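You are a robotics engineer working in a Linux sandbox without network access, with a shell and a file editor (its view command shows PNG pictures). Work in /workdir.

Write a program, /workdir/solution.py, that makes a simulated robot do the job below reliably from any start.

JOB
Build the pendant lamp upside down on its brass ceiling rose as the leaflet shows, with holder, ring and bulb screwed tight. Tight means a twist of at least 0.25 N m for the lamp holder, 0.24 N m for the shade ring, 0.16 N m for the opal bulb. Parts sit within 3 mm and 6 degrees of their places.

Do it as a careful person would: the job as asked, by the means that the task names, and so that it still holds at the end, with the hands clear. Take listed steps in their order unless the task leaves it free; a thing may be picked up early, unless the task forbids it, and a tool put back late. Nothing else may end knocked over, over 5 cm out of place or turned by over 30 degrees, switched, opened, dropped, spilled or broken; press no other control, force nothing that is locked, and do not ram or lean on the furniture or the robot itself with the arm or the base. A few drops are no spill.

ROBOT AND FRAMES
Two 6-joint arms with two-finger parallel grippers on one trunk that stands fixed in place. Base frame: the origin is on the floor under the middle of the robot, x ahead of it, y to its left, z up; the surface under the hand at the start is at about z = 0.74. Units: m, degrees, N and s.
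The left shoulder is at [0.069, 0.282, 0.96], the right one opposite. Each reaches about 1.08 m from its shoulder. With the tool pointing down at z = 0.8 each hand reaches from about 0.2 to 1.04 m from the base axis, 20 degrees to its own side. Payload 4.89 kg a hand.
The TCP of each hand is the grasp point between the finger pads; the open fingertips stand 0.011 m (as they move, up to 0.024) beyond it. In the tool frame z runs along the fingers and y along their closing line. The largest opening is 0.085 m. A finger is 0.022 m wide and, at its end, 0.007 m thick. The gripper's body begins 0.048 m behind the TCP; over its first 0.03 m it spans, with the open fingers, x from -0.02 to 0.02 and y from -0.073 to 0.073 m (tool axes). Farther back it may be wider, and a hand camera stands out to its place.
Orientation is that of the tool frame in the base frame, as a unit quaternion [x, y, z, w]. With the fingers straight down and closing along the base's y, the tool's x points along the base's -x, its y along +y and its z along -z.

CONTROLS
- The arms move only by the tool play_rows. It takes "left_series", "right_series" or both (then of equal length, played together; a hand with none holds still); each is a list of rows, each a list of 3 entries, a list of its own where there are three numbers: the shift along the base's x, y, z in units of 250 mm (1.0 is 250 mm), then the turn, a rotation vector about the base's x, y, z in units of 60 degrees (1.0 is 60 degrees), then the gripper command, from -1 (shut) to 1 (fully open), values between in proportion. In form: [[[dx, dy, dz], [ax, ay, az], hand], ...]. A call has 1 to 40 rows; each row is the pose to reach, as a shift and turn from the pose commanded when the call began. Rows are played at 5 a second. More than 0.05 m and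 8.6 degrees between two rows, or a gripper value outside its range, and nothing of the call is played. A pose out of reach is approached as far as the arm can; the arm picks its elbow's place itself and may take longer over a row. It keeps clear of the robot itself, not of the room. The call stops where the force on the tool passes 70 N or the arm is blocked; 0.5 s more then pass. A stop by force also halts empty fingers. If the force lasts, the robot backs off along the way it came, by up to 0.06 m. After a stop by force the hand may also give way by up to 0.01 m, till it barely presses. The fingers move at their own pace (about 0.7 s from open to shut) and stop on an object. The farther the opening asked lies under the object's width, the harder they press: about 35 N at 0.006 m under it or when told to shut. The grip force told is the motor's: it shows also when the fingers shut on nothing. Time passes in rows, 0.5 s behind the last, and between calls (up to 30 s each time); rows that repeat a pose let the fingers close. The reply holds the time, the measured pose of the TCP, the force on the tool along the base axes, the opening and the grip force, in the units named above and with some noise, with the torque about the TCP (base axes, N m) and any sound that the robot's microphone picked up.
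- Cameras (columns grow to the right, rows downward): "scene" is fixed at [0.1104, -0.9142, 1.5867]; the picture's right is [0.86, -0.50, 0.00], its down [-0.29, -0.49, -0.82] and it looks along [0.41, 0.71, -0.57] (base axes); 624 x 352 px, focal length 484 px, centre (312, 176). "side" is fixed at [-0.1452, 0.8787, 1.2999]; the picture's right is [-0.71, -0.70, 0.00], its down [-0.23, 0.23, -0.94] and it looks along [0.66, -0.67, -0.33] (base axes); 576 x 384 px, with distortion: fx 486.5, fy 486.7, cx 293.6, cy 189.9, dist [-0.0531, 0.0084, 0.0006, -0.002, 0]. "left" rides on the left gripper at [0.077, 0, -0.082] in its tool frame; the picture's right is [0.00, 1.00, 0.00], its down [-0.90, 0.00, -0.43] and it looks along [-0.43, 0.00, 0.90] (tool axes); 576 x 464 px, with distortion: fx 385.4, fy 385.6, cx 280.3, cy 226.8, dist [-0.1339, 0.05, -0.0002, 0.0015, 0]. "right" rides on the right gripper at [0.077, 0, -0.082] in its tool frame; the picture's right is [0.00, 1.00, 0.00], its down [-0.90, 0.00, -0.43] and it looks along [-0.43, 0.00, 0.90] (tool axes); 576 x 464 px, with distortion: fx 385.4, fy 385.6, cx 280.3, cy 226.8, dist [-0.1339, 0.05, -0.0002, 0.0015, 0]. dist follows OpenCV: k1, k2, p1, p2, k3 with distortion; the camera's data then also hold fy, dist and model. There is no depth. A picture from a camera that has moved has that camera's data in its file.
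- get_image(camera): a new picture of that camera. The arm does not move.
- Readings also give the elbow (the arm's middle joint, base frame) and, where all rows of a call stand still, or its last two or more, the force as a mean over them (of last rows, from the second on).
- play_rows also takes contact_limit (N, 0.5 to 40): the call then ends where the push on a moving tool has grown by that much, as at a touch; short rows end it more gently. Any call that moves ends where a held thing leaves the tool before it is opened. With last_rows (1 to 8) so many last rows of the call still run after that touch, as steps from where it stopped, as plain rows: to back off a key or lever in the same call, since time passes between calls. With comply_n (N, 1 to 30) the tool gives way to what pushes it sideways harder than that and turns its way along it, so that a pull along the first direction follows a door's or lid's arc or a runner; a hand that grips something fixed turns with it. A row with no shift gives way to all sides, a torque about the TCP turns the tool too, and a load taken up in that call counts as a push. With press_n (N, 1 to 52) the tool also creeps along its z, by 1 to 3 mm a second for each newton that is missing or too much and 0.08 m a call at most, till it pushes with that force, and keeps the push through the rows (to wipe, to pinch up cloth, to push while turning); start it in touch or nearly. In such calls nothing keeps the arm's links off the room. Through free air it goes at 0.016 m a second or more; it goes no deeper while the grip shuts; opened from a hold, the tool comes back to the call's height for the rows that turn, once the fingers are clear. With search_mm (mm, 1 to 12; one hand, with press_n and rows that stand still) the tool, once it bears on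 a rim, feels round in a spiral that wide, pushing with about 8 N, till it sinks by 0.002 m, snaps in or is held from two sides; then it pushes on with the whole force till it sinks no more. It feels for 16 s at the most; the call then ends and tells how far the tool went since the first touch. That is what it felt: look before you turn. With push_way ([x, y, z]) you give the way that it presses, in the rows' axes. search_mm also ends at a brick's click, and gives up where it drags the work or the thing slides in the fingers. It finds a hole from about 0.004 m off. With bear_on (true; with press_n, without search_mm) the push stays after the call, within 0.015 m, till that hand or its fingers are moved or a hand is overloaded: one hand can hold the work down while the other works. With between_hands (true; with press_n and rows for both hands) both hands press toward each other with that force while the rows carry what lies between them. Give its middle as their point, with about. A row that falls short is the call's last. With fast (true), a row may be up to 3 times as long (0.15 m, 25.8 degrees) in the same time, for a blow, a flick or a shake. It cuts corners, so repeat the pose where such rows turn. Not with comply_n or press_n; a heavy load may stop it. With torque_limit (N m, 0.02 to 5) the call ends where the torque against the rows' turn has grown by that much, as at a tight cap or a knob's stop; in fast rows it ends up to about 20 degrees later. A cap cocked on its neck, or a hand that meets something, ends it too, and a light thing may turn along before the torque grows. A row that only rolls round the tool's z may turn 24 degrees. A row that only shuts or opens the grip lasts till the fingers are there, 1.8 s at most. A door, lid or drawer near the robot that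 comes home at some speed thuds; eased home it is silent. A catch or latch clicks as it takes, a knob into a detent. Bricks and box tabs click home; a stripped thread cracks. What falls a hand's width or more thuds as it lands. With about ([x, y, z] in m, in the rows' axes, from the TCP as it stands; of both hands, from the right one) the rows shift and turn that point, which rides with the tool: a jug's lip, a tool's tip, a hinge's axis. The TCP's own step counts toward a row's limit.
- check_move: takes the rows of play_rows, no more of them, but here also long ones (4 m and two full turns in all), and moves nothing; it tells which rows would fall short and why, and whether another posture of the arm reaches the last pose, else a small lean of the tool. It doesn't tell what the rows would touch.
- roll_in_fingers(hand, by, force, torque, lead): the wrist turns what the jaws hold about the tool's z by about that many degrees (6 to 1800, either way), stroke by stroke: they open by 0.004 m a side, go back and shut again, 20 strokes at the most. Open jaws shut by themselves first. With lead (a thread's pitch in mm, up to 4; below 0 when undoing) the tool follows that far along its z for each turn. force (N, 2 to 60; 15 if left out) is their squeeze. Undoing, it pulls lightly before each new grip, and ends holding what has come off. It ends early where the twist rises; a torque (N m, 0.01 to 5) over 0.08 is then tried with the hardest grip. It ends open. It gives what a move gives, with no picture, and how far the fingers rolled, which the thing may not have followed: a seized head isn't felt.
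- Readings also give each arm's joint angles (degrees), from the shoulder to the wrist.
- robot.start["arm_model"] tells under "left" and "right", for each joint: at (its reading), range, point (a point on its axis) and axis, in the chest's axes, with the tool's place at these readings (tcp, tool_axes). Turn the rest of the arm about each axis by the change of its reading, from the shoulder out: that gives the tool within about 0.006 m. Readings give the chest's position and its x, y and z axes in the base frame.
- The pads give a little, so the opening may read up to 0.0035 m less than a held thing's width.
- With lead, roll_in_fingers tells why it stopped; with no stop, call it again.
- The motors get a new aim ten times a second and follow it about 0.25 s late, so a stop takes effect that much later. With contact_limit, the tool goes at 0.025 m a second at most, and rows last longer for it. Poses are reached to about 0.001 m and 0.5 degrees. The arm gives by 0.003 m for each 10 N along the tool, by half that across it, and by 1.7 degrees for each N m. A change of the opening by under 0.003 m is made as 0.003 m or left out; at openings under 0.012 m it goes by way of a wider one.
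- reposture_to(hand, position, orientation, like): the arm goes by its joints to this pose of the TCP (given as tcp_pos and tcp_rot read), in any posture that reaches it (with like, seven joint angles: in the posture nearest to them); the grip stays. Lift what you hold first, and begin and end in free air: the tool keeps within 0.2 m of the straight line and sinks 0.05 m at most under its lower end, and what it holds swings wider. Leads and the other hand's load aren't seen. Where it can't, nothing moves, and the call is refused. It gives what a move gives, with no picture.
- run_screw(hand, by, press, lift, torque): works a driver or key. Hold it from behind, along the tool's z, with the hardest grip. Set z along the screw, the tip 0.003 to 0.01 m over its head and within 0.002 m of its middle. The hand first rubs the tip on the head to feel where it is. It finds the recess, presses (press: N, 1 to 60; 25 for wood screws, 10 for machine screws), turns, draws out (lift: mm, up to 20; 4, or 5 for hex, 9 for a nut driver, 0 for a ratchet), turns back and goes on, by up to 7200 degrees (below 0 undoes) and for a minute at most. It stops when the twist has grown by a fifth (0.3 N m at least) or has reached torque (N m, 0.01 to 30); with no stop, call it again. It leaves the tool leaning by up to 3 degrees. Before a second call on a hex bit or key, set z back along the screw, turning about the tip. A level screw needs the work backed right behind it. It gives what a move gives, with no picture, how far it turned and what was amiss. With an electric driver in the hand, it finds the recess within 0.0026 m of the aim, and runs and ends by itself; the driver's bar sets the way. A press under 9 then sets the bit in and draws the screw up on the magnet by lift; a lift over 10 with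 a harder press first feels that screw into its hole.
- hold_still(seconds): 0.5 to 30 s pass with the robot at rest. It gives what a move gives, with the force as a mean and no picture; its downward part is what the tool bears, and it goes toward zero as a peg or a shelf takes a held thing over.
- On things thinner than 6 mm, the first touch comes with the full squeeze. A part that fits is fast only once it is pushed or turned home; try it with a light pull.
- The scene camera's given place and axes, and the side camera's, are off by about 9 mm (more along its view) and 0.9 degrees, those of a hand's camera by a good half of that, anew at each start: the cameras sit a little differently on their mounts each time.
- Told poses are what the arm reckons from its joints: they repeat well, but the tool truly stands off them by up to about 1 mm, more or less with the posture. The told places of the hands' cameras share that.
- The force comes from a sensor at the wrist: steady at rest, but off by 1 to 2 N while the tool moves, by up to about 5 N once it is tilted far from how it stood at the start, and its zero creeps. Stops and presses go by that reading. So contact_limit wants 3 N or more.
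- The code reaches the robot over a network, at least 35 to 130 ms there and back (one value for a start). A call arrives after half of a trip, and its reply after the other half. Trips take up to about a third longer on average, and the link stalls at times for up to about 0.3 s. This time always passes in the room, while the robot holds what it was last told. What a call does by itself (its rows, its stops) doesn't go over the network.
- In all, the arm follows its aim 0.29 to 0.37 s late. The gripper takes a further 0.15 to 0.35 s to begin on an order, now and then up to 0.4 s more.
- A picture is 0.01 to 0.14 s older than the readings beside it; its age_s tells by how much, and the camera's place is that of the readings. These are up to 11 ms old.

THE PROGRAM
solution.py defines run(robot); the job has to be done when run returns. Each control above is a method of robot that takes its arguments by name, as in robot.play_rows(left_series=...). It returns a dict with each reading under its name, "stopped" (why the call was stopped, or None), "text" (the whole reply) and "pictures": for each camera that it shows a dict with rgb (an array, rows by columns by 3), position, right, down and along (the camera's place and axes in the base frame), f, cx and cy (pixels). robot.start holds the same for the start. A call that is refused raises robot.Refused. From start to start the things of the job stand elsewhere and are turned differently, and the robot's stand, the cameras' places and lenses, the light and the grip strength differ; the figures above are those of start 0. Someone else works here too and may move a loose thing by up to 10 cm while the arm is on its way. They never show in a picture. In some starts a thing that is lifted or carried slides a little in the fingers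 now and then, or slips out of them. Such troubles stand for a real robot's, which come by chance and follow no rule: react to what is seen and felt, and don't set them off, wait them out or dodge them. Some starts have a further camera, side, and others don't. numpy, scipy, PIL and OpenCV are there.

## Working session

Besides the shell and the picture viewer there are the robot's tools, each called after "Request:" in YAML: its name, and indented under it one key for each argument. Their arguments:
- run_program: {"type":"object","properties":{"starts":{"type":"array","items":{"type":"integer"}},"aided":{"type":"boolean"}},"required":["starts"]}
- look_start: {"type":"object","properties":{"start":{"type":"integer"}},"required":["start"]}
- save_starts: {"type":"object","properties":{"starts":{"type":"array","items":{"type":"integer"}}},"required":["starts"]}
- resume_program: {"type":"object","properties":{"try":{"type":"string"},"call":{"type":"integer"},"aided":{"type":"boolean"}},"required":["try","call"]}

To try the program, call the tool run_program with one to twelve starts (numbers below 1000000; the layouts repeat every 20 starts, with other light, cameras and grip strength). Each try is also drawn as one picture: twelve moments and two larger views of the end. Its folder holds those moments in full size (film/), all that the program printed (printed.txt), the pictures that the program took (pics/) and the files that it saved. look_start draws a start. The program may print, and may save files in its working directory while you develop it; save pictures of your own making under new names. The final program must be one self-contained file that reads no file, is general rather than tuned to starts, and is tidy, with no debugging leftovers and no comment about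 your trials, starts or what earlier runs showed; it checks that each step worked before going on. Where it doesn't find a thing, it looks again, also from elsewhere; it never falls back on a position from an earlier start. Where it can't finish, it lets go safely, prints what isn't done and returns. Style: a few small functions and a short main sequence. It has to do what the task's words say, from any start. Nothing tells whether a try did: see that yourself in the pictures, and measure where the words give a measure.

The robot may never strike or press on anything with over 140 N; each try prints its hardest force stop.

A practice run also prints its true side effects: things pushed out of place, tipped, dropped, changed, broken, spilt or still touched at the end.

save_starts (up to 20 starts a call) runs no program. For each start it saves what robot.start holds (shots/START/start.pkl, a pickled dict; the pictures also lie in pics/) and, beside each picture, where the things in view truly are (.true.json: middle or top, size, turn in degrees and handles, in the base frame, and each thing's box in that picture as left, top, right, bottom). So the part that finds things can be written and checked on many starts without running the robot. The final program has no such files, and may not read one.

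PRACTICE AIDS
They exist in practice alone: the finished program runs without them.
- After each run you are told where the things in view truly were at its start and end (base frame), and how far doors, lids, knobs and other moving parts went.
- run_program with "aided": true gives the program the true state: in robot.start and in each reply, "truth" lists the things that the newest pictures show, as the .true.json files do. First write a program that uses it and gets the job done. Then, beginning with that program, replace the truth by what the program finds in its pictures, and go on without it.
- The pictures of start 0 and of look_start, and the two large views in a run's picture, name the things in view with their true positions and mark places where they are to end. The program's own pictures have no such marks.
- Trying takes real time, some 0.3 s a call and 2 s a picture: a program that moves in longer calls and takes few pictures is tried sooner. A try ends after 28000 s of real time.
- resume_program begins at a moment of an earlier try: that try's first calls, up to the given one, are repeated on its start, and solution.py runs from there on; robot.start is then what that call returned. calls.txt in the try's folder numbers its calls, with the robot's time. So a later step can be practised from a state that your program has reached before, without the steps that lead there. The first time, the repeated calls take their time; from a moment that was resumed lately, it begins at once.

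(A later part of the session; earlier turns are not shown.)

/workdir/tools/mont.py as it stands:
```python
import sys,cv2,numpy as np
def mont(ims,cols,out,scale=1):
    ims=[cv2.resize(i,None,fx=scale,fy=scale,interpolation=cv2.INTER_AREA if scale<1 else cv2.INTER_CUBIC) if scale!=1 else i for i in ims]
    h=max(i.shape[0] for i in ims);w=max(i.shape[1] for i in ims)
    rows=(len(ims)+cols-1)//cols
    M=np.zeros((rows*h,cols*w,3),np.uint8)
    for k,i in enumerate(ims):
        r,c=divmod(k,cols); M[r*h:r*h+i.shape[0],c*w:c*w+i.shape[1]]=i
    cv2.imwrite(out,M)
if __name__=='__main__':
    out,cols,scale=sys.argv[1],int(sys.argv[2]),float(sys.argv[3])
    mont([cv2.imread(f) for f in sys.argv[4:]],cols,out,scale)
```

```bash
cd /workdir && sed -n 1,330p src/d_job.py
```

```text
class Bench:
    """The two arms and what is known of the table: the lamp from its rose up, and the loose things."""

    def __init__(self, robot):
        self.arms = [Arm(robot, "left"), Arm(robot, "right")]
        self.troubles = (Trouble, robot.Refused)
        self.lamp, self.loose, self.boards, self.tried = [], [], [], []
        self.top, self.spots = TABLE + 0.1, None

    def things(self):
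        return self.lamp + self.loose + self.boards

    def known(self, kind):
        return [body for body in self.loose if body.kind == kind]

    def travel(self, arm, pos, rot, opening=0.085):
        """Sends the other arm home and takes this one to a pose."""
        for other in self.arms:
            if other is not arm and np.linalg.norm(other.pos - other.home) > 0.01:
                self.hop(other, other.home, DOWN)
        self.hop(arm, pos, rot, opening)

    def hop(self, arm, pos, rot, opening=0.085):
        """Goes up, over the top of everything and down again. Empty fingers take the opening on the way."""
        hang = 0 if arm.held is None else max(-r.apply(cloud([arm.held]))[:, 2].min() for r in (rot, arm.rot))
        ceiling = self.top + max(hang, 0.025) + 0.02 if apart(arm.aim, pos) > 0.01 else max(pos[2], arm.aim[2])
        over, wrist = arm.in_reach(at_height(pos, max(ceiling, pos[2])), rot), arm.posture(pos, rot)[1]
        arm.rise(ceiling)
        arm.opening = arm.opening if arm.held else opening
        if abs(wrist - arm.wrist) > 100:  # the short way round might run the wrist into its stop
            arm.spin(-arm.wrist, pace=8 if arm.held else 20)
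            arm.go(over, rot * turn(UP, wrist))
        arm.go(over, rot)
        if np.linalg.norm(arm.aim - pos) > 2 * MM:
            arm.go(pos, rot)

    def survey(self, arm, sweep=0):
        """Pictures of the arm's half of the table; each sweep takes them from other places."""
        x, z, ys = [(0.62, 0.45, (0.24, 0.42, 0.06)), (0.72, 0.38, (0.5, 0.32, 0.14, -0.04)), (0.52, 0.38, (0.48, 0.26, 0.02))][sweep]
        rot, views = turn(Y, 15) * DOWN, []
        for y in ys:
            self.travel(arm, np.array([x, y * arm.sign, TABLE + z]) - rot.apply(CAMERA_AT), rot)
            views.append(arm.look())
        return views

    def take_stock(self, groups, enough):
        """Updates the loose things from the groups of sightings that score enough; tells whether there are any."""
        seen = sorted((group[0] for group in groups if group[0].score > enough), key=lambda body: -body.score)
        candidates, self.loose = seen + self.loose, []
        for body in candidates:
            same = [other for other in self.lamp + self.loose if other.kind == body.kind]
            if len(same) < 1 + (body.kind == "gasket") and all(apart(other.middle, body.middle) > 0.035 for other in same):
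                self.loose.append(body)
        return bool(seen)

    def sweeps(self, near):
        """Surveys, one after the other, first by the arm that is nearer to a place."""
        for sweep in range(3):
            for arm in sorted(self.arms, key=lambda arm: apart(arm.shoulder, near)):
                yield self.survey(arm, sweep)

    def search(self, kind, near=X):
        """Looks for a part that may lie any way, on the table or in the lamp's shade."""
        floors = [TABLE] + [part.foot[2] + 4 * MM for part in self.lamp if part.kind == "shade"]
        shapes, groups = [poses for floor in floors for poses in resting(kind, floor)], []
        for views, enough in zip(self.sweeps(near), (0.7, 0.55, 0.55, 0.45, 0.45, 0.35)):
            self.take_stock(landmarks(views, [[body] for body in self.loose], self.lamp), 0.65)
            groups += landmarks(views, shapes, self.lamp + [body for body in self.loose if body.kind != kind], refine_freely)
            if self.take_stock(groups, enough):
                return
        raise Trouble(f"the {kind} is nowhere to be seen")


def gasket_board(gaskets):
    """The board under the gaskets, roughly: each lies on a bar that runs across it."""
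    for gasket, other in permutations(gaskets, 2):
        foot, across = at_height(gasket.foot, TABLE), unit(np.cross(UP, gasket.foot - other.foot))
        yield Body("board", foot)
        yield Body("bar", foot + UP * 0.009 - across * 0.038, across)


def spots_among(things):
    """A grid of places on the table between the outermost things."""
    middles = np.array([thing.middle[:2] for thing in things])
    xs, ys = (np.arange(low + 0.03, high - 0.03, 0.005) for low, high in zip(middles.min(0), middles.max(0)))
    return np.array([(x, y, TABLE) for x in xs for y in ys] + [(*middles.mean(0), TABLE)])


def get_bearings(bench):
    """Learns how each hand's camera sits on its mount, and where the things are."""
    pictures = []
    for arm in bench.arms:
        bench.hop(arm, arm.home, DOWN)
    for arm in bench.arms:
        for sweep in range(3):
            views = bench.survey(arm, sweep)
            groups = landmarks(views, [resting(kind)[0] for kind in ("rose", "gallery", "block", "ring")])
            things = sorted((group[0] for group in groups), key=lambda body: body.kind != "rose")
            for thing in things[sweep:sweep + 1]:
                hub = arm.in_reach(at_height(thing.foot, TABLE + 0.2), DOWN) - UP * 0.055
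                for yaw in (-80, 0, 80):
                    bench.travel(arm, hub, turn(UP, yaw) * DOWN)
                    views.append(arm.look())
            mount = calibrate(views) if things[sweep:] else None
            if mount is not None:
                break
        need(mount is not None, f"the {arm.side} camera's pictures don't agree")
        arm.mount = mount
        pictures += [View(view.picture, view.tcp, view.gap, mount, view.grey) for view in views]
    need(bench.take_stock(landmarks(pictures, [resting(kind)[0] for kind in PARTS]), 0.5), "no parts are in sight")
    bench.boards, bench.spots = list(gasket_board(bench.known("gasket"))), spots_among(bench.loose)


def spread(kind):
    """The opening with which the fingers go round a part."""
    return PARTS[kind].width + {"gasket": 0.011, "bulb": 0.012}.get(kind, 0.016)


def side_grasps(body):
    """Poses of the TCP in which a part that doesn't stand can be taken to be turned up, each with a cost."""
    heading, round_head = np.degrees(np.arctan2(body.axis[1], body.axis[0])), body.kind == "bulb"
    centre = body.along({"bulb": 0.0515, "holder": 0.009 if body.tilt > 140 else 0.041}.get(body.kind, body.height / 2))
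    beyond = tip_reach(PARTS[body.kind].width) - (0.013 if round_head else 0.003)
    if round_head:
        swivels = [(turn(UP, skew), abs(skew) / 8) for skew in range(-36, 37, 12)]
    else:
        ends = (0, 180) if body.kind in REVERSIBLE else [0]
        swivels = [(turn(body.axis, roll) * turn(UP, end), 0) for roll in range(0, 360, 15) for end in ends]
    for lean, flip, (swivel, cost) in product(range(0, 50, 10), (0, 180), swivels):
        rot = swivel * turn(UP, heading) * turn(Y, lean) * turn(UP, flip) * DOWN
        _, askew, steep = rot.as_matrix()[2]
        if abs(askew) < 0.3 and steep < -0.7:
            yield centre - rot.apply(UP) * beyond, rot, cost + (40 - lean) / 8 + 8 * abs(askew) + 6 * (bool(flip) == round_head)


def top_grasps(body):
    """The same for a standing part. A gasket wants a square hand, at its high side."""
    part, thin, slant = PARTS[body.kind], body.kind == "gasket", Rot.align_vectors([body.axis], [UP])[0]
    for lean, yaw, side in product((0, -6, -12, -18, -26, 12, 24), range(0, 360, 15), {part.off_axis, -part.off_axis}):
        rot = slant * turn(UP, yaw) * turn(Y, lean) * DOWN
        tips = body.along(part.tips + (0 if thin else 0.008 * abs(np.sin(np.radians(lean))))) + rot.apply(Y * side)
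        yield tips - rot.apply(UP) * tip_reach(part.width), rot, abs(lean) / (2 if thin else 5) - 200 * rot.apply(Y * side)[2]


def upright_pose(held, foot, yaw, most=70):
    """The pose of the TCP that stands a held part at a place, as upright as a lean of so many degrees allows."""
    lean = Rot.align_vectors([UP], [DOWN.apply(held.axis)])[0].as_rotvec(degrees=True)
    rot = turn(UP, yaw) * turn(lean, min(np.linalg.norm(lean), most)) * DOWN
    return foot - rot.apply(held.foot), rot


def plan_grasp(bench, body, goal):
    """The cost, arm and pose with which a part is best taken, to be stood up at the goal."""
    tree, options = obstacles([thing for thing in bench.things() if thing is not body]), []
    for pos, rot, cost in top_grasps(body) if body.tilt < 35 or PARTS[body.kind].off_axis else side_grasps(body):
        cost += 2 * sum((rot * old.inv()).magnitude() < 0.3 for old in bench.tried)
        held = body.moved(-pos, rot.inv(), pos)
        ends = [upright_pose(held, goal, yaw) for yaw in (-60, -20, 20, 60)]
        for arm in bench.arms:
            strain = arm.strain(pos + UP * 0.06, rot) + min(arm.strain(*end) for end in ends)
            options.append((cost + strain + arm.crowding(tree, pos, rot, spread(body.kind)), arm, pos, rot))
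    return min(options, key=lambda option: option[0])


def recognise(view, body, others):
    """The part in a close picture, in whichever rest it lies near its supposed place, or None."""
    found = [refine_freely(view, guess, 8 * MM, others) for guess in [body] + [body.flipped()] * (body.kind in ("gallery", "holder"))]
    if found[0].support < 0.75:
        seen = (new for poses in resting(body.kind) for new in sightings(view, poses, others, refine_freely))
        found += [new for new in seen if apart(new.middle, body.middle) < 0.04]
    best = max(found, key=lambda new: new.support)
    return best if best.support > 0.5 and view.paint(best, others) > 0.25 else None


def approach(bench, kind, goal=None):
    """Brings an open hand over a loose part and looks; returns the arm, the part and the pose to take it in."""
    for _ in range(5):
        if not bench.known(kind):
            bench.search(kind)
        old = min(bench.known(kind), key=lambda body: apart(body.middle, X if goal is None else goal))
        cost, arm, pos, rot = plan_grasp(bench, old, old.foot if goal is None else goal)
        bench.loose.remove(old)
        need(cost < 100, f"the {kind} is out of reach")
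        bench.travel(arm, at_height(pos, cloud([old])[:, 2].max() + 0.055), rot, spread(kind))
        body = recognise(arm.look(), old, bench.lamp + bench.loose)
        if body is None:
            bench.search(kind, old.middle)
            continue
        bench.loose.append(body)
        spin = Rot.align_vectors([body.axis], [old.axis])[0]
        pos, rot = body.foot + spin.apply(pos - old.foot), spin * rot
        if apart(body.middle, old.middle) < 0.008 and spin.magnitude() < 0.2 and arm.strain(pos, rot) < 100:
            return arm, body, pos, rot
    raise Trouble(f"the {kind} isn't where it seems to be")


def pick(bench, kind, goal, lift=0.06):
    """Takes a loose part up; returns the arm that holds it."""
    arm, body, pos, rot = approach(bench, kind, goal)
    bench.tried.append(rot)
    arm.settle(at_height(pos, arm.pos[2] - 0.02), rot)
    arm.touch_down(pos[2])
    need(arm.pos[2] < pos[2] + 3 * MM, f"the fingers met something on their way to the {kind}")
    arm.shut_on(kind)
    held = body.moved(-arm.pos, arm.rot.inv(), arm.pos)
    arm.held, arm.source = held.flipped() if kind in REVERSIBLE and held.axis[2] > 0 else held, (pos, rot)
    bench.loose.remove(body)
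    arm.go(arm.aim + UP * lift, speed=0.06)
    need(arm.grips(kind), f"the {kind} slipped out of the fingers")
    return arm


def set_down(bench, arm, z):
    """Lowers what the hand holds to where the TCP has this height, and lets go."""
    arm.touch_down(z - 4 * MM)
    bench.loose.append(arm.load())
    arm.open(spread(arm.held.kind))


def tip_up(bench, arm):
    """Sets the held part down where the table is clear, turned toward upright as far as the hand may lean."""
    tree, options = obstacles(bench.things()), []
    spot = bench.spots[np.argmax(np.minimum(tree.query(bench.spots)[0], 0.1) - 0.2 * abs(apart(bench.spots, arm.shoulder) - 0.62))]
    for most, yaw in product((50, 40, 30), range(-180, 180, 15)):
        pos, rot = upright_pose(arm.held, spot, yaw, most)
        pos[2] = TABLE - rot.apply(cloud([arm.held]))[:, 2].min()
        cost = arm.strain(pos, rot) + arm.crowding(tree, pos, rot, spread(arm.held.kind)) + (rot * arm.rot.inv()).magnitude()
        options.append((cost - most / 5, pos, rot))
    _, pos, rot = min(options, key=lambda option: option[0])
    bench.travel(arm, pos + UP * 0.03, rot)
    set_down(bench, arm, pos[2])


def fetch(bench, kind, goal):
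    """Takes a part up from above; one that has fallen over is first stood up, a quarter turn at a time."""
    for _ in range(5):
        arm = pick(bench, kind, goal)
        if arm.held.tilt > 150:
            return arm
        tip_up(bench, arm)
    raise Trouble(f"the {kind} doesn't stay on its foot")


def check_hold(arm, view, others):
    """Measures how the part now sits in the fingers; returns it in the base frame, without support if it doesn't show."""
    x, y, z = view.tool.as_matrix().T
    old = best = arm.held.moved(view.tcp, view.tool, np.zeros(3))
    pivot, rock = view.tcp + z * {"bulb": 0.008, "gasket": 0.021}.get(old.kind, 0.016), 2 * (old.kind == "gasket")
    slips = np.random.default_rng(0).normal(size=(80, 4)) * np.linspace(0, 1, 80)[:, None] * [7 * MM, 35, 6, 10 * rock]
    for sag, swing, twist, cock in slips:
        guess = old.moved(-UP * abs(sag), turn(y, swing) * turn(z, twist) * turn(x, cock), pivot)
        guess = slide(view, guess, x * 4 * MM, y * 2 * MM, others)
        guess = fit(view, guess, freedoms([x * 3 * MM, y * 2 * MM, z * 2 * MM], [y * 3, x * (1 + rock)]), others)
        if guess.support > max(best.support + 0.04, 0.58):
            best = guess
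        if best.support > 0.7:
            break
    arm.held = best.moved(-view.tcp, view.tool.inv(), view.tcp)
    return best


def follow(view, stack, others=()):
    """Shifts a stack of parts to where the picture shows it; tells whether it does."""
    guide = next((i for i, body in enumerate(stack) if body.kind == "holder"), 0)
    widest, found = np.argmax([body.radius for body in stack]), False
    for i in (widest, guide):
        rest = [*stack[:i], *stack[i + 1:], *others]
        new = refine(view, stack[i], MM if found else 8 * MM, rest)
        if new.support > 0.55 and view.paint(new, rest) > 0.3:
            stack[:], found = [body.moved(new.foot - stack[i].foot) for body in stack], True
    return found


def find_stack(bench, stack):
    """Looks over the table for a stack that has been moved."""
    widest = max(stack, key=lambda body: body.radius)
    for views in bench.sweeps(widest.foot):
        best = max((new for view in views for new in sightings(view, [widest])), key=lambda new: new.score, default=None)
        if best is not None and best.score > 0.25:
            stack[:] = [body.moved(best.foot - widest.foot) for body in stack]
            return
    raise Trouble(f"the {widest.kind} is nowhere to be seen")


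def best_yaw(bench, arm, stack, step, shunned):
    """The heading of the hand with which the held part is best lowered onto the stack."""
    tree = obstacles([thing for thing in bench.things() if thing not in stack[1:]])
    return min(range(-150, 151, 10), key=lambda yaw: sum(abs(yaw - other) < 35 for other in shunned)
               + arm.strain(*upright_pose(arm.held, stack[0].along(step.mouth + 0.03), yaw))
               + arm.crowding(tree, *upright_pose(arm.held, stack[0].along(step.rest), yaw), spread(step.kind)))


def line_up(bench, arm, stack, step):
    """Carries the held part to just over the stack's mouth, by what the camera shows of both."""
    low, shunned = step.mouth + 0.015, []
    hover = high = max(low, cloud(stack)[:, 2].max() - TABLE + 0.014)
    for _ in range(6):
        yaw = best_yaw(bench, arm, stack, step, shunned)
        bench.travel(arm, *upright_pose(arm.held, stack[0].along(hover), yaw))
        view, seen = arm.look(), list(stack)
        need(arm.grips(step.kind), f"the {step.kind} slipped out of the fingers")
        load = check_hold(arm, view, stack)
        need(arm.held.tilt > (110 if step is INTO_BLOCK else 140), f"the {step.kind} has turned in the fingers")
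        if not follow(view, seen, [load]):
            find_stack(bench, stack)
            hover, shunned = high, shunned + [yaw]
            continue
        if view.tool.apply(UP)[2] < -0.88 or apart(seen[0].foot, stack[0].foot) > 3 * MM:  # a slanting look places it less well
            stack[:] = seen
        if not load.support:
            shunned.append(yaw)
        elif load.tilt < 3 and apart(load.foot, stack[0].foot) < 5 * MM and hover == low:
            return arm.settle(*upright_pose(arm.held, stack[0].along(step.mouth + 0.005), yaw))
        hover = low
    raise Trouble(f"the {step.kind} can't be lined up")


def insert(bench, arm, stack, step):
    """Lowers the held part onto or into the stack till it rests there, and lets go."""
    for attempt in range(4):
        line_up(bench, arm, stack, step)
        rest = arm.pos[2] - arm.load().foot[2] + TABLE + step.rest
        arm.touch_down(rest - 6 * MM)
        if arm.pos[2] > rest + 2.5 * MM and arm.grips(step.kind):
            if attempt:
                arm.stay(3, press_n=5, search_mm=3, push_way=[0, 0, -1])
            arm.touch_down(rest - 6 * MM)
        if arm.pos[2] < rest + 2.5 * MM or not arm.grips(step.kind):
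            arm.open(PARTS[step.kind].width + (0.008 if step.kind == "gasket" else 0.014))
            return
```

```bash
cd /workdir && sed -n 330,700p src/d_job.py; cat tools/dev.py tools/x_drop.py; cat tr.sh dr.sh
```

```text
            return
    raise Trouble(f"the {step.kind} doesn't go on")


def measure(view, lamp, step):
    """The step's part as a picture shows it on the lamp, anywhere from its seat up to the mouth, or None."""
    found = []
    for z in np.arange(step.seat, step.mouth + 4 * MM, 6 * MM):
        guess = slide(view, Body(step.kind, lamp[0].along(z)), UP * 3 * MM, view.tool.apply(Y) * MM, lamp)
        found.append(fit(view, guess, freedoms([X * MM, Y * MM, UP * 3 * MM]), lamp))
    found = [body for body in found if body.support > 0.41 and body.foot[2] > TABLE + step.seat - 2.5 * MM]
    return max((body for body in found if view.paint(body, lamp) > 0.25), key=lambda body: body.support, default=None)


def inspect(bench, step, wrist=0):
    """Looks at the lamp with the nearer hand, first with the wrist at this angle; returns the arm and the step's part, if seen."""
    seen = False
    for angle in (wrist, wrist - 50, wrist - 100):
        arm = min(bench.arms, key=lambda arm: apart(arm.shoulder, bench.lamp[0].foot) + 0.1 * apart(arm.pos, bench.lamp[0].foot))
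        part = Body(step.kind, bench.lamp[0].along(step.rest))
        over = at_height(part.foot, max(TABLE + step.mouth, part.foot[2] + part.height) + 0.03)
        bench.travel(arm, over, turn(UP, angle - arm.posture(over, DOWN)[1]) * DOWN, max(spread(step.kind), 0.06))
        view = arm.look()
        seen = follow(view, bench.lamp, [part])
        if not seen:
            find_stack(bench, bench.lamp)
        elif body := measure(view, bench.lamp, step):
            return arm, body
    need(seen, "the lamp isn't where it seems to be")
    return arm, None


def take_hold(arm, body):
    """Grips a part on the lamp from straight above; returns the twist that the idle wrist reads."""
    part = PARTS[body.kind]
    pos = body.along(part.tips + tip_reach(part.width))
    arm.settle(at_height(pos, arm.aim[2]), arm.aim_rot)
    arm.touch_down(pos[2])
    need(arm.pos[2] < pos[2] + 3 * MM, f"the fingers met something on their way to the {body.kind}")
    arm.stay(3)
    idle = arm.torque[2]
    arm.shut_on(body.kind)
    return idle


def let_go(arm, kind):
    """Takes the push off without turning back, and opens."""
    arm.go(at_height(arm.aim, max(arm.aim[2], arm.pos[2] - MM)))
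    arm.open(PARTS[kind].width + 0.014)


def tighten(arm, body, twist):
    """Turns a snug part on in small steps, pressing so that the rose holds on the table; tells whether it is tight."""
    idle, z, felt, press = take_hold(arm, body), arm.pos[2], [0], 8
    for _ in range(30):
        arm.spin(-4, pace=2.1, press_n=min(press, 28))
        if arm.pos[2] < z - 4 * MM:  # the fingers have slid down
            let_go(arm, body.kind)
            arm.rise(z + 2 * MM)
            idle, press = take_hold(arm, body), 8
            continue
        felt, press = felt + [arm.torque[2] - idle], press + 1
        if felt[-1] > twist and max(felt[:-1]) > 0.86 * twist:
            return True
    return False


def screw(bench, step):
    """Screws a part that rests on its thread down to its seat, and tight with as much to spare as the grip allows."""
    snug, tight, spare = False, False, 1.5
    for _ in range(14):
        arm, body = inspect(bench, step, 60 if snug else 160)
        need(body, f"the {step.kind} isn't on its thread")
        body = Body(step.kind, at_height(bench.lamp[0].foot, max(body.foot[2], TABLE + step.seat)))
        if snug and body.foot[2] < TABLE + step.seat + 2 * MM:
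            tight, spare = tighten(arm, body, spare * step.twist), max(spare - 0.125, 1.25)
        else:
            take_hold(arm, body)
            if snug:  # it binds above its seat
                arm.spin(100, pace=12, press_n=2)
            snug = not arm.spin(-160 - arm.wrist, pace=12, press_n=5, torque_limit=0.1)
        let_go(arm, step.kind)
        if tight:
            return
    raise Trouble(f"the {step.kind} doesn't get tight")


def pat_down(bench, arm, step):
    """Pushes a gasket down the holder with the fingertips."""
    arm.opening = 0.043
    for _ in range(2):
        over = bench.lamp[0].along(step.mouth + 0.035)
        arm.settle(over, Rot.align_vectors([-UP], [arm.aim_rot.apply(UP)])[0] * arm.aim_rot)
        arm.touch_down(TABLE + step.seat + tip_reach(arm.opening))
        arm.go(over)
        arm.spin(-90 * np.sign(arm.wrist))


def fit_part(bench, step):
    """One step of the leaflet, checked with the camera. A second try first sees how far the first has come."""
    body = inspect(bench, step)[1] if bench.tried else None
    if body is None or body.foot[2] > TABLE + step.rest + 2.5 * MM:
        if body:
            bench.loose.append(body)
        elif step.kind == "bulb":
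            stand_bulb(bench)
        arm = fetch(bench, step.kind, bench.lamp[0].along(step.mouth + 0.03))
        try:
            insert(bench, arm, bench.lamp, step)
        finally:
            bench.top = max(bench.top, TABLE + step.mouth + Body(step.kind, UP).height)
    if step.twist:
        screw(bench, step)
    arm, body = inspect(bench, step)
    if step.kind == "gasket" and (body is None or body.foot[2] > TABLE + step.seat + 2 * MM):
        pat_down(bench, arm, step)
        body = inspect(bench, step)[1]
    need(body and body.foot[2] < TABLE + step.seat + 2.5 * MM, f"the {step.kind} isn't on its seat")
    bench.lamp.append(Body(step.kind, bench.lamp[0].along(step.seat)))
    bench.top = cloud(bench.lamp)[:, 2].max()


def stand_bulb(bench):
    """Stands the bulb, if it lies, in its wooden block, from where it can be taken from above."""
    if approach(bench, "bulb")[1].tilt > 45:
        block = [approach(bench, "block")[1]]
        insert(bench, pick(bench, "bulb", block[0].along(0.06)), block, INTO_BLOCK)
        bench.loose = [body for body in bench.loose if body.kind != "block"]
        bench.loose += block + [Body("bulb", block[0].along(INTO_BLOCK.seat))]
        need(approach(bench, "bulb")[1].tilt < 45, "the bulb doesn't stand in its block")


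def building_site(bench, rose):
    """A place to which the rose has a free way, that the arms reach well and where the shade won't hang over later parts."""
    spots = np.r_[[rose.foot], bench.spots]
    reach = np.array([apart(spots, arm.shoulder) for arm in bench.arms])
    cost = apart(spots, rose.foot) + 3 * np.maximum(reach.max(0) - 0.87, 0) + 30 * np.maximum(reach.min(0) - 0.85, 0)
    for kind in ("ring", "block", "gasket"):
        room = np.max([apart(spots, body.middle) for body in bench.known(kind)] or [1], axis=0)
        cost += 10 * np.maximum(0.15 - room, 0)
    tree = cKDTree(cloud([thing for thing in bench.things() if thing is not rose])[:, :2])
    for spot in spots[np.argsort(cost)[:np.sum(cost < cost[0] - 0.04)]]:
        room = tree.query(np.linspace(rose.foot, spot, 12)[1:, :2])[0] - rose.radius
        if room.min() > 0.004 and room[-1] > 0.015:
            return spot
    return rose.foot


def place_rose(bench):
    """Leaves the rose where there is room to build on it, or else shifts it there, just off the table."""
    rose = approach(bench, "rose")[1]
    site = building_site(bench, rose)
    if apart(site, rose.foot) > MM:
        arm = pick(bench, "rose", site, lift=0.008)
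        arm.go(arm.aim + at_height(site - arm.load().foot, 0), speed=0.04)
        set_down(bench, arm, arm.source[0][2])
        bench.loose[-1] = Body("rose", site)
        rose = approach(bench, "rose")[1]
    bench.loose.remove(rose)
    bench.lamp.append(rose)


def free_hands(bench):
    """Puts back what a hand still holds, and opens both."""
    for arm in bench.arms:
        if arm.held is not None and arm.squeeze > 8 and arm.gap > 1.5 * MM:
            pos, rot = arm.source
            bench.travel(arm, pos + UP * 0.03, rot)
            set_down(bench, arm, pos[2])
        else:
            arm.open(min(arm.gap + 0.012, 0.085))


def retire(bench):
    free_hands(bench)
    for arm in bench.arms:
        bench.hop(arm, arm.home, DOWN)


def persist(bench, task, *details):
    """Tries a task a few times; tells whether it was done."""
    bench.tried = []
    for attempt in range(5):
        try:
            if attempt:
                free_hands(bench)
            task(bench, *details)
            return True
        except bench.troubles as trouble:
            print(f"Trouble: {trouble}.")
    return False


def run(robot):
    bench, todo = Bench(robot), list(STEPS)
    if persist(bench, get_bearings) and persist(bench, place_rose):
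        persist(bench, stand_bulb)
        while todo and persist(bench, fit_part, todo[0]):
            todo.pop(0)
    persist(bench, retire)
    print("Not fitted: " + ", ".join(step.kind for step in todo) + "." if todo else "The lamp is built.")

# ---------------------------------------------------------------- development aids
import pickle, time, functools, builtins
np.set_printoptions(suppress=True, precision=4, linewidth=200)
LOG, TRACE, NOW = [], [], [0]
def say(*a): TRACE.append(f'{NOW[0]:.0f} '+' '.join(str(x) for x in a))
def print(*a): say('PRINT', *a); builtins.print(*[str(x)[:110] for x in a])
_look = Arm.look
def _logged_look(self):
    gi = self.robot.get_image; box = {}
    class Spy:
        @staticmethod
        def get_image(camera): box.update(gi(camera=camera)); return box
    real, self.robot = self.robot, Spy
    try: v = _look(self)
    finally: self.robot = real
    v.n = len(LOG)
    LOG.append(dict(picture=v.picture, tcp=v.tcp, gap=v.gap, mount=self.mount.copy(), grey=v.grey, side=self.side, t=self.reply['t'], bodies=[], truth=box.get('truth')))
    say('  look', v.n)
    return v
Arm.look = _logged_look
def mark(v, *bodies):
    if hasattr(v, 'n'): LOG[v.n]['bodies'] += [(b.kind, b.foot, b.axis, b.support) for b in bodies if b is not None]
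def state(a):
    return ' '.join(str(x) for x in (a.side[0], (a.pos*1000).round(1), 'tilt', round(float(np.degrees(np.arccos(min(1,-a.rot.apply(UP)[2])))),1), 'F', a.force, 'T', a.torque[2], 'gap', round(a.gap*1000, 1), a.squeeze, 'w', a.wrist, (a.reply['stopped'] or '').replace('stopped in row','stop').replace(' hand)',')')[:120], extra(a.reply)))
def show(a, tag=''): say(tag, state(a))
def extra(r):
    return ' | '.join(l for l in r['text'].split('\n') if not l.startswith(('left_', 'right_', 't:', 'chest', 'stopped')) and 'joints allow' not in l)[:200]
_play = Arm.play; CALLS = [0]
def _logged_play(self, steps, **o):
    r = _play(self, steps, **o); NOW[0] = self.reply['t']; CALLS[0] += 1
    say('    play', CALLS[0]+len(LOG), ','.join(f'{k[:5]}={v}' for k, v in o.items()), state(self)); return r
Arm.play = _logged_play
Body.__repr__ = lambda b: f"<{b.kind} {((b.foot-UP*TABLE)*1000).round(1)}" + (f" ax {b.axis.round(2)}" if b.tilt > .01 else '') + f" s{b.support:.2f}>"
Arm.__repr__ = lambda a: a.side
def wrap(name, after=None):
    f = globals().get(name)
    if f is None: return
    @functools.wraps(f)
    def g(*a, **k):
        if after is None: say('>>', name, *[x.kind if isinstance(x, Step) else x for x in a if isinstance(x, (str, Step, Arm))])
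        r = f(*a, **k)
        if after: after(r, *a)
        return r
    globals()[name] = g
for n in 'get_bearings tip_up pick insert screw tighten pat_down fit_part stand_bulb place_rose set_down find_stack retire free_hands'.split(): wrap(n)
wrap('recognise', lambda r, v, b, o: (mark(v, r or b), say('  recognise', r, r and round(v.paint(r, o), 2))))
wrap('check_hold', lambda r, a, v, o: (mark(v, r), say('  hold', r, round(180 - a.held.tilt))))
wrap('follow', lambda r, v, s, o=(): (mark(v, *s), say('  follow', r, s[0])))
wrap('measure', lambda r, v, lamp, st: (r and mark(v, r), LOG[v.n].update(inspect=STEPS.index(st), lamp=lamp[0].foot), say('  measure', r, r and round(v.paint(r, lamp), 2))))
wrap('calibrate', lambda r, v: say('  mount', None if r is None else (r*1000).round(1)))
wrap('building_site', lambda r, b, rose: say('  site', r, rose, b.loose))
wrap('plan_grasp', lambda r, b, body, g: say('  plan', body, r[1], 'cost', round(r[0], 1), (r[3]*DOWN.inv()).as_euler('ZYX', degrees=True).round(), np.round(r[1].posture(r[2], r[3]), 2)))
_run = run
def run(robot):
    t0 = time.process_time()
    try:
        _run(robot)
    finally:
        say('cpu', round(time.process_time()-t0))
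        for e in LOG: e['picture'] = dict(e['picture'], rgb=cv2.imencode('.png', e['picture']['rgb'])[1])
        pickle.dump(LOG, open('log.pkl', 'wb')); open('trace.txt', 'w').write('\n'.join(TRACE)+'\n')


# practice only: lets chosen parts fall once while they are carried, to exercise the recovery
_plain_play = Arm.play; _dropped = {}; _rng = [None]
def _dropping_play(self, steps, **o):
    if _rng[0] is None:
        _rng[0] = np.random.default_rng(int(abs(self.robot.start['left_tcp_pos'][0])*1e5))
        _dropped.update({k: 0 for k in DROP})
    k = self.held.kind if self.held is not None else None
    if _dropped.get(k) == 0 and apart(steps[-1][0], 0) > 0.06:
        _dropped[k] = 1; real = self.robot; first = int(_rng[0].integers(0, 2)); key = f'{self.side}_series'
        class Spy:
            @staticmethod
            def play_rows(**a):
                for row in a[key][first:]: row[2] = min(1.0, (PARTS[k].width + 0.012) / 0.0425 - 1)
                return real.play_rows(**a)
        self.robot = Spy
        try: _plain_play(self, steps, **o)
        finally: self.robot = real
        raise Trouble('test drop ' + k)
    return _plain_play(self, steps, **o)
Arm.play = _dropping_play
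DROP = 'collar sleeve spacer gallery holder gasket ring'.split()
#!/bin/bash
# usage: tr.sh run pattern before after [p]   (p: with plays)
d=$(ls -d /workdir/runs/*$([[ $1 == *_* ]] && echo $1 || echo _start$1) | tail -1)
if [ -n "$5" ]; then cat $d/trace.txt; else grep -v '    play' $d/trace.txt; fi | grep -m1 -B$3 -A$4 -- "$2" | cut -c1-${W:-170}
#!/bin/bash
# short account of picks
d=$(ls -d /workdir/runs/*$([[ $1 == *_* ]] && echo $1 || echo _start$1) | tail -1)
grep -v '    play' $d/trace.txt | awk '/ look /{n=$3; next}{print "L" n, $0}' | grep "PRINT\|plan\|recognise\|tip_up\|hold \|find_stack\|pat_down\|set_down" | sed 's/  */ /g; s/PRINT Trouble: //' | awk -v a=${2:-0} -v b=${3:-99999} '$2>=a && $2<=b' | cut -c1-${W:-130}
```

```bash
cd /workdir && ls runs | tail -12; grep -v '    play' runs/025_start47/trace.txt | awk '/ look /{n=$3; next}{print "L" n, $0}' | sed -n '/fit_part shade/,$p' | cut -c1-150 | head -130
```

```text
022_start47
022_start49
023_start38
023_start44
023_start46
023_start47
023_start49
024_start44
025_start38
025_start46
025_start47
025_start49
L89 846 >> fit_part shade
L89 846 >> pick shade
L89 846   plan <shade [ 744.6 -287.3    0. ] s0.94> right cost 1.3 [-15.   0.   0.] [ 0.56 -8.5 ]
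L90 856   recognise <shade [ 744.  -285.9    0. ] s0.84> 0.97
L90 868 >> insert right shade
L91 872   hold <shade [783.4 -22.1 160.1] ax [-0.    0.01  1.  ] s0.81> 1
L91 872   follow True <rose [785.  -20.5   0. ] s0.00>
L92 885   follow True <rose [784.8 -20.9   0. ] s0.00>
L92 885   measure <shade [784.4 -21.8 119. ] ax [0. 0. 1.] s0.99> 1.0
L92 885 >> fit_part gasket
L92 885 >> pick gasket
L95 898   plan <gasket [801.9  99.3   4.7] ax [ 0.03 -0.26  0.97] s0.93> left cost 18.9 [-76. -11.   2.] [  0.68 -64.89]
L96 909   recognise <gasket [801.   99.1   9.5] ax [ 0.07 -0.28  0.96] s0.93> 0.79
L96 919 >> insert left gasket
L97 925   hold <gasket [780.9 -19.8 180.8] ax [ 0.03 -0.02  1.  ] s0.79> 28
L97 925   follow True <rose [784.4 -21.1   0. ] s0.00>
L98 927   hold <gasket [782.4 -21.2 158.8] ax [ 0.08 -0.03  1.  ] s0.80> 33
L98 927   follow True <rose [784.6 -20.7   0. ] s0.00>
L99 928   hold <gasket [783.8 -21.3 160.4] ax [ 0. -0.  1.] s0.80> 33
L99 928   follow True <rose [784.4 -21.    0. ] s0.00>
L100 936   hold <gasket [784.4 -20.9 180.3] ax [0.01 0.   1.  ] s0.78> 33
L100 936   follow True <rose [784.5 -21.2   0. ] s0.00>
L101 938   hold <gasket [784.8 -20.9 160.3] ax [-0.    0.01  1.  ] s0.83> 33
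L101 938   follow True <rose [784.5 -21.    0. ] s0.00>
L102 958   follow True <rose [782.1 -26.5   0. ] s0.00>
L102 958   measure None None
L103 961   follow True <rose [782.  -26.4   0. ] s0.00>
L103 961   measure None None
L104 964   follow True <rose [782.1 -26.4   0. ] s0.00>
L104 964   measure None None
L104 964 >> pat_down left gasket
L105 985   follow True <rose [782.3 -26.4   0. ] s0.00>
L105 985   measure <gasket [783.4 -24.5 123.2] s0.45> 0.86
L105 985 >> fit_part ring
L105 985 >> pick ring
L105 985   plan <ring [ 576.5 -412.8    0. ] s0.91> right cost 1.2 [-30.   0.   0.] [  0.4  -15.89]
L106 994   recognise <ring [ 577.1 -411.5    0. ] s0.66> 0.92
L106 1006 >> insert right ring
L106 1008 PRINT Trouble: test drop ring.
L106 1008 >> free_hands
L106 1015 >> fit_part ring
L107 1018   follow True <rose [782.7 -26.2   0. ] s0.00>
L107 1018   measure None None
L108 1020   follow True <rose [782.8 -26.6   0. ] s0.00>
L108 1020   measure None None
L109 1023   follow True <rose [782.7 -26.8   0. ] s0.00>
L109 1023   measure None None
L109 1023 >> pick ring
L115 1049   plan <ring [ 696.3 -332.2    0. ] s0.93> right cost 1.3 [0. 0. 0.] [0.53 4.08]
L116 1058   recognise <ring [ 696.2 -330.4    0. ] s0.70> 0.94
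L116 1070 >> insert right ring
L117 1075   hold <ring [781.6 -27.  180.9] ax [-0.02 -0.    1.  ] s0.86> 1
L117 1075   follow True <rose [781.8 -26.2   0. ] s0.00>
L118 1077   hold <ring [781.1 -27.  160.2] ax [ 0. -0.  1.] s0.78> 2
L118 1077   follow True <rose [782.6 -26.4   0. ] s0.00>
L119 1086   hold <ring [782.2 -26.1 179.8] ax [-0.01  0.    1.  ] s0.85> 2
L119 1086   follow True <rose [782.9 -26.6   0. ] s0.00>
L120 1088   hold <ring [783.  -26.9 160.4] ax [ 0.01 -0.    1.  ] s0.79> 2
L120 1088   follow True <rose [782.9 -26.6   0. ] s0.00>
L121 1110   hold <ring [783.3 -26.4 182.3] ax [-0.04 -0.02  1.  ] s0.78> 5
L121 1110   follow True <rose [782.6 -26.6   0. ] s0.00>
L122 1113   hold <ring [783.1 -26.4 159.7] ax [-0.    0.01  1.  ] s0.76> 4
L122 1113   follow True <rose [782.8 -27.1   0. ] s0.00>
L123 1139   hold <ring [782.2 -27.2 180.2] ax [-0.02 -0.03  1.  ] s0.80> 6
L123 1139   follow True <rose [782.9 -26.2   0. ] s0.00>
L124 1141   hold <ring [782.2 -26.2 160.2] ax [0.01 0.   1.  ] s0.77> 6
L124 1141   follow True <rose [783.1 -26.2   0. ] s0.00>
L124 1165 PRINT Trouble: the ring doesn't go on.
L124 1165 >> free_hands
L124 1173 >> set_down right
L124 1178 >> fit_part ring
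L125 1183   follow True <rose [783.1 -26.2   0. ] s0.00>
L125 1183   measure None None
L126 1186   follow True <rose [783.2 -26.6   0. ] s0.00>
L126 1186   measure None None
L127 1188   follow True <rose [783.  -26.8   0. ] s0.00>
L127 1188   measure None None
L127 1188 >> pick ring
L127 1188   plan <ring [ 696.1 -329.6    3.5] ax [-0.1  -0.03  0.99] s0.00> right cost 1.3 [30. -6. -1.] [ 0.5 34.7]
L128 1198   recognise <ring [ 695.6 -330.4    0.8] ax [-0.02 -0.01  1.  ] s0.86> 0.91
L128 1210 >> insert right ring
L129 1215   hold <ring [782.8 -25.7 181.2] ax [-0. -0.  1.] s0.79> 0
L129 1215   follow True <rose [782.6 -26.7   0. ] s0.00>
L130 1217   hold <ring [782.2 -26.7 160.4] ax [-0.01  0.01  1.  ] s0.75> 0
L130 1217   follow True <rose [782.9 -26.5   0. ] s0.00>
L131 1226   hold <ring [782.3 -26.6 180.4] ax [ 0.01 -0.01  1.  ] s0.79> 0
L131 1226   follow True <rose [783.  -26.7   0. ] s0.00>
L132 1228   hold <ring [782.6 -26.5 160.7] ax [-0.01  0.01  1.  ] s0.76> 0
L132 1228   follow True <rose [783.  -26.1   0. ] s0.00>
L133 1253   hold <ring [782.2 -25.2 180.3] ax [-0.01 -0.03  1.  ] s0.79> 2
L133 1253   follow True <rose [782.8 -26.5   0. ] s0.00>
L134 1255   hold <ring [782.1 -25.5 160.4] ax [-0.  0.  1.] s0.74> 2
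L134 1255   follow True <rose [783.2 -26.1   0. ] s0.00>
L135 1281   hold <ring [782.2 -26.3 179.5] ax [-0.01 -0.01  1.  ] s0.81> 3
L135 1281   follow True <rose [783.2 -25.9   0. ] s0.00>
L136 1283   hold <ring [782.9 -26.5 159.3] ax [-0.    0.01  1.  ] s0.76> 3
L136 1283   follow True <rose [783.1 -26.2   0. ] s0.00>
L136 1307 PRINT Trouble: the ring doesn't go on.
L136 1307 >> free_hands
L136 1312 >> set_down right
L136 1317 >> fit_part ring
L137 1322   follow True <rose [783.  -26.1   0. ] s0.00>
L137 1322   measure None None
L138 1325   follow True <rose [783.2 -26.3   0. ] s0.00>
L138 1325   measure None None
L139 1328   follow True <rose [783.  -26.5   0. ] s0.00>
L139 1328   measure None None
L139 1328 >> pick ring
L139 1328   plan <ring [ 695.8 -330.     2.6] ax [-0.05 -0.05  1.  ] s0.00> right cost 1.5 [-60.   1.   4.] [  0.52 -54.97]
L140 1333   recognise <ring [ 695.9 -330.6    0. ] s0.74> 0.94
L140 1346 >> insert right ring
L141 1352   hold <ring [782.8 -26.3 181.2] ax [-0.03 -0.01  1.  ] s0.80> 1
L141 1352   follow True <rose [783.  -26.2   0. ] s0.00>
L142 1354   hold <ring [782.7 -26.7 159.8] ax [-0.01  0.01  1.  ] s0.78> 1
L142 1354   follow True <rose [783.1 -26.4   0. ] s0.00>
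L142 1361 >> screw ring
L143 1370   follow True <rose [782.8 -24.8   0. ] s0.00>
L143 1370   measure <ring [783.  -26.2 126.8] s0.47> 0.65
L144 1386   follow True <rose [782.4 -24.7   0. ] s0.00>
L144 1386   measure <ring [782.5 -25.5 127.3] s0.52> 0.81
L144 1386 >> tighten right
L145 1463   follow True <rose [782.6 -23.8   0. ] s0.00>
L145 1463   measure <ring [782.4 -23.9 127. ] s0.54> 0.85
L145 1463 >> tighten right
L146 1528   follow True <rose [785.9 -21.2   0. ] s0.00>
L146 1528   measure None None
L147 1531   follow True <rose [782.9 -23.6   0. ] s0.00>
L147 1531   measure <ring [782.9 -24.6 123.5] s0.73> 0.77
L147 1531 >> tighten right
L148 1596   follow True <rose [786.6 -21.4   0. ] s0.00>
```

```bash
cd /workdir && cat tools/ov.py; python3 tools/ov.py 025_start47 0.8 3 99 101 102 105 124 143; grep -n "play" runs/025_start47/trace.txt | awk '$1 ~ /:9(2[89]|3[0-9]|4[0-9]|5[0-8]|6[4-9]|7[0-9]|8[0-5])$/' | cut -c1-190
```

```text
import sys,pickle,glob,numpy as np,cv2
from mont import mont
src=''.join(open(f).read() for f in sorted(glob.glob('/workdir/src/[abcd]*.py'))); exec(src)
def rundir(r): return sorted(glob.glob('/workdir/runs/'+(str(r) if '_' in str(r) else f'*_start{r}')))[-1]
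def load(r):
    L=pickle.load(open(rundir(r)+'/log.pkl','rb'))
    for e in L:
        if e['picture']['rgb'].ndim<3: e['picture']['rgb']=cv2.imdecode(e['picture']['rgb'],1)
    return L
def view(e): return View(e['picture'],e['tcp'],e['gap'],e['mount'],e.get('grey'))
def draw(e,n='',bodies=None,sc=1,dots=True):
    v=view(e); im=cv2.resize(e['picture']['rgb'][...,::-1].copy(),None,fx=sc,fy=sc,interpolation=cv2.INTER_CUBIC if sc>1 else cv2.INTER_AREA)
    B=bodies if bodies is not None else [Body(*b[:3]) for b in e['bodies']]
    if dots:
        cs,_=cv2.findContours(v.open.astype(np.uint8),cv2.RETR_LIST,cv2.CHAIN_APPROX_SIMPLE); cv2.drawContours(im,[(c*sc).astype(int) for c in cs],-1,(120,60,0))
        for b in B:
            for u in v.lines(b,[o for o in B if o is not b and o.kind!=b.kind])[1]:
                x,y=np.round((u+.5)*sc-.5).astype(int)
                if 0<=y<im.shape[0] and 0<=x<im.shape[1]: im[y,x]=(255,0,255)
    im=im[::-1,::-1].copy(); cv2.putText(im,f"{n} {e['side'][0]} t{e['t']:.0f}",(5,im.shape[0]-8),0,.5,(0,255,255)); return im
if __name__=='__main__':
    L=load(sys.argv[1]); sc=float(sys.argv[2]); cols=int(sys.argv[3]); idx=[int(i) for i in sys.argv[4:]] or range(len(L))
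    mont([draw(L[i],i%len(L),sc=abs(sc),dots=sc>0) for i in idx],cols,'/workdir/tmp/a.png')
789:928     play 587  l [785.7   3.8 921.2] tilt 32.8 F [0.5 1.3 0.3] T -0.09 gap 8.4 42.5 w 0.5  
793:929     play 589  l [786.3   4.2 911.4] tilt 32.8 F [0.5 0.9 2.2] T -0.07 gap 8.4 43.0 w 0.4  
794:930     play 590  l [786.3   4.2 911.4] tilt 32.9 F [1.2 1.  2.5] T -0.08 gap 8.4 42.6 w 0.5  
795:931     play 591  l [786.3   4.2 911.4] tilt 32.9 F [0.9 0.8 3.1] T -0.07 gap 8.4 42.6 w 0.5  
796:932     play 592  l [786.3   4.2 911.4] tilt 32.9 F [1.2 0.8 2.9] T -0.07 gap 8.4 42.4 w 0.5  
797:933     play 593 conta=4 l [786.3   4.2 911.4] tilt 32.8 F [1.2 1.  2.9] T -0.07 gap 8.4 42.9 w 0.5 stop 3 (left): the force on the tool changed by as much as was asked; the commanded po
798:934     play 594 conta=4 l [786.2   4.2 911.4] tilt 32.8 F [1.3 0.8 2. ] T -0.06 gap 8.4 42.7 w 0.5 stop 3 (left): the force on the tool changed by as much as was asked; the commanded po
799:936     play 595  l [786.6   4.9 940.2] tilt 32.7 F [0.7 0.8 0.2] T -0.07 gap 8.4 42.3 w 0.4  
800:936     play 596  l [786.9   4.3 940.7] tilt 33.0 F [0.3 1.4 0.4] T -0.1 gap 8.4 43.0 w 0.1  
804:938     play 598  l [786.9   4.4 940.9] tilt 33.6 F [1.2 1.1 0.8] T -0.1 gap 8.4 42.9 w 0.2  
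805:938     play 599  l [787.    4.4 920.5] tilt 33.6 F [0.5 1.2 1.5] T -0.09 gap 8.4 42.9 w 0.2  
809:940     play 601  l [787.5   4.4 911.3] tilt 33.2 F [1.  1.8 3.8] T -0.09 gap 8.4 42.8 w 0.1  
810:941     play 602  l [787.5   4.4 911.3] tilt 33.2 F [1.2 1.6 3.9] T -0.08 gap 8.4 42.9 w 0.1  
811:942     play 603  l [787.    4.7 911.2] tilt 33.3 F [2.4 0.4 3.7] T -0.09 gap 8.4 42.7 w 0.1  
812:942     play 604  l [786.4   4.3 911.2] tilt 33.1 F [2.5 2.5 3.7] T -0.09 gap 8.4 42.7 w 0.2  
813:944     play 605 conta=4 l [786.3   4.3 911.2] tilt 33.3 F [1.6 1.1 2.4] T -0.07 gap 8.4 43.1 w 0.2 stop 3 (left): the force on the tool changed by as much as was asked; the commanded po
814:952     play 606 press=5,searc=3,push_=[0, 0, -1] l [783.    7.6 903.7] tilt 33.7 F [1.2 1.1 1.9] T -0.08 gap 8.4 43.1 w 0.3 stop 3 (left): it sank and bears again, or is held from two s
815:953     play 607 conta=4 l [782.9   7.6 903.7] tilt 33.7 F [1.2 0.4 1.9] T -0.02 gap 8.4 43.2 w 0.3 stop 2 (left): the force on the tool changed by as much as was asked; the commanded po
816:955     play 608  l [782.9   7.9 903.7] tilt 33.7 F [1.2 2.6 1.1] T -0.05 gap 16.8 0.1 w 0.3  
817:956     play 609  l [783.    7.6 950.7] tilt 33.7 F [0.9 1.6 0.5] T -0.14 gap 16.8 0.0 w 0.3  
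818:958     play 610  l [784.7 -20.8 950.7] tilt 0.2 F [0.5 1.  1.1] T 0.01 gap 60.5 0.1 w -0.2  
819:958     play 611  l [784.8 -21.3 919.9] tilt 0.2 F [0.  0.  1.3] T 0.03 gap 60.5 0.1 w -0.2  
827:964     play 615  l [782.4 -27.  919.9] tilt 0.3 F [0.6 0.4 0.7] T 0.0 gap 60.5 0.1 w -100.1  
832:965     play 617  l [782.4 -27.  919.9] tilt 0.3 F [0.4 0.7 0.9] T 0.01 gap 43.2 0.0 w -100.1  
833:967     play 618  l [782.4 -27.  919.9] tilt 0.3 F [0.4 0.5 0.6] T 0.01 gap 43.2 0.1 w -100.1  
834:968     play 619  l [781.8 -26.1 919.9] tilt 0.3 F [0.4 0.2 1.2] T 0.02 gap 43.2 0.0 w -100.1  
835:968     play 620  l [781.9 -26.2 919.9] tilt 0.3 F [0.6 0.2 1.1] T 0.02 gap 43.2 0.0 w -100.1  
836:971     play 621 conta=4 l [781.5 -26.  895.1] tilt 0.3 F [-0.1  1.1  1.6] T 0.0 gap 43.7 0.7 w -100.1 stop 12 (left): the force on the tool changed by as much as was asked; the commande
837:972     play 622  l [782.1 -26.6 920.6] tilt 0.3 F [0.5 1.  0.1] T 0.0 gap 43.2 0.0 w -100.1  
838:974     play 623  l [782.6 -26.8 920.5] tilt 0.3 F [0.3 0.4 0.9] T 0.02 gap 43.2 0.1 w -9.9  
839:975     play 624  l [782.6 -26.8 920.6] tilt 0.4 F [0.2 0.6 0.7] T 0.02 gap 43.2 0.1 w -10.0  
840:976     play 625  l [782.6 -26.8 920.6] tilt 0.4 F [0.3 0.5 0.7] T 0.01 gap 43.2 0.1 w -10.0  
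841:977     play 626  l [781.8 -26.1 920.7] tilt 0.4 F [0.3 0.8 1. ] T -0.01 gap 43.2 0.1 w -10.0  
842:978     play 627  l [781.8 -26.1 920.6] tilt 0.4 F [0.2 0.7 0.9] T -0.01 gap 43.2 0.0 w -10.0  
843:979     play 628 conta=4 l [781.9 -27.2 908.4] tilt 0.3 F [-1.1 -0.3  0.9] T 0.01 gap 43.7 0.2 w -10.0 stop 7 (left): the force on the tool changed by as much as was asked; the commanded
844:980     play 629  l [782.1 -25.2 920.1] tilt 0.4 F [0.5 0.  1. ] T 0.0 gap 43.2 0.2 w -10.1  
845:982     play 630  l [782.4 -25.2 920.6] tilt 0.6 F [0.5 0.9 0.6] T 0.01 gap 43.2 0.0 w 80.0  
846:985     play 631  l [782.6 -25.2 920.3] tilt 0.7 F [0.1 0.6 0.8] T 0.0 gap 60.5 0.1 w 0.0  
```

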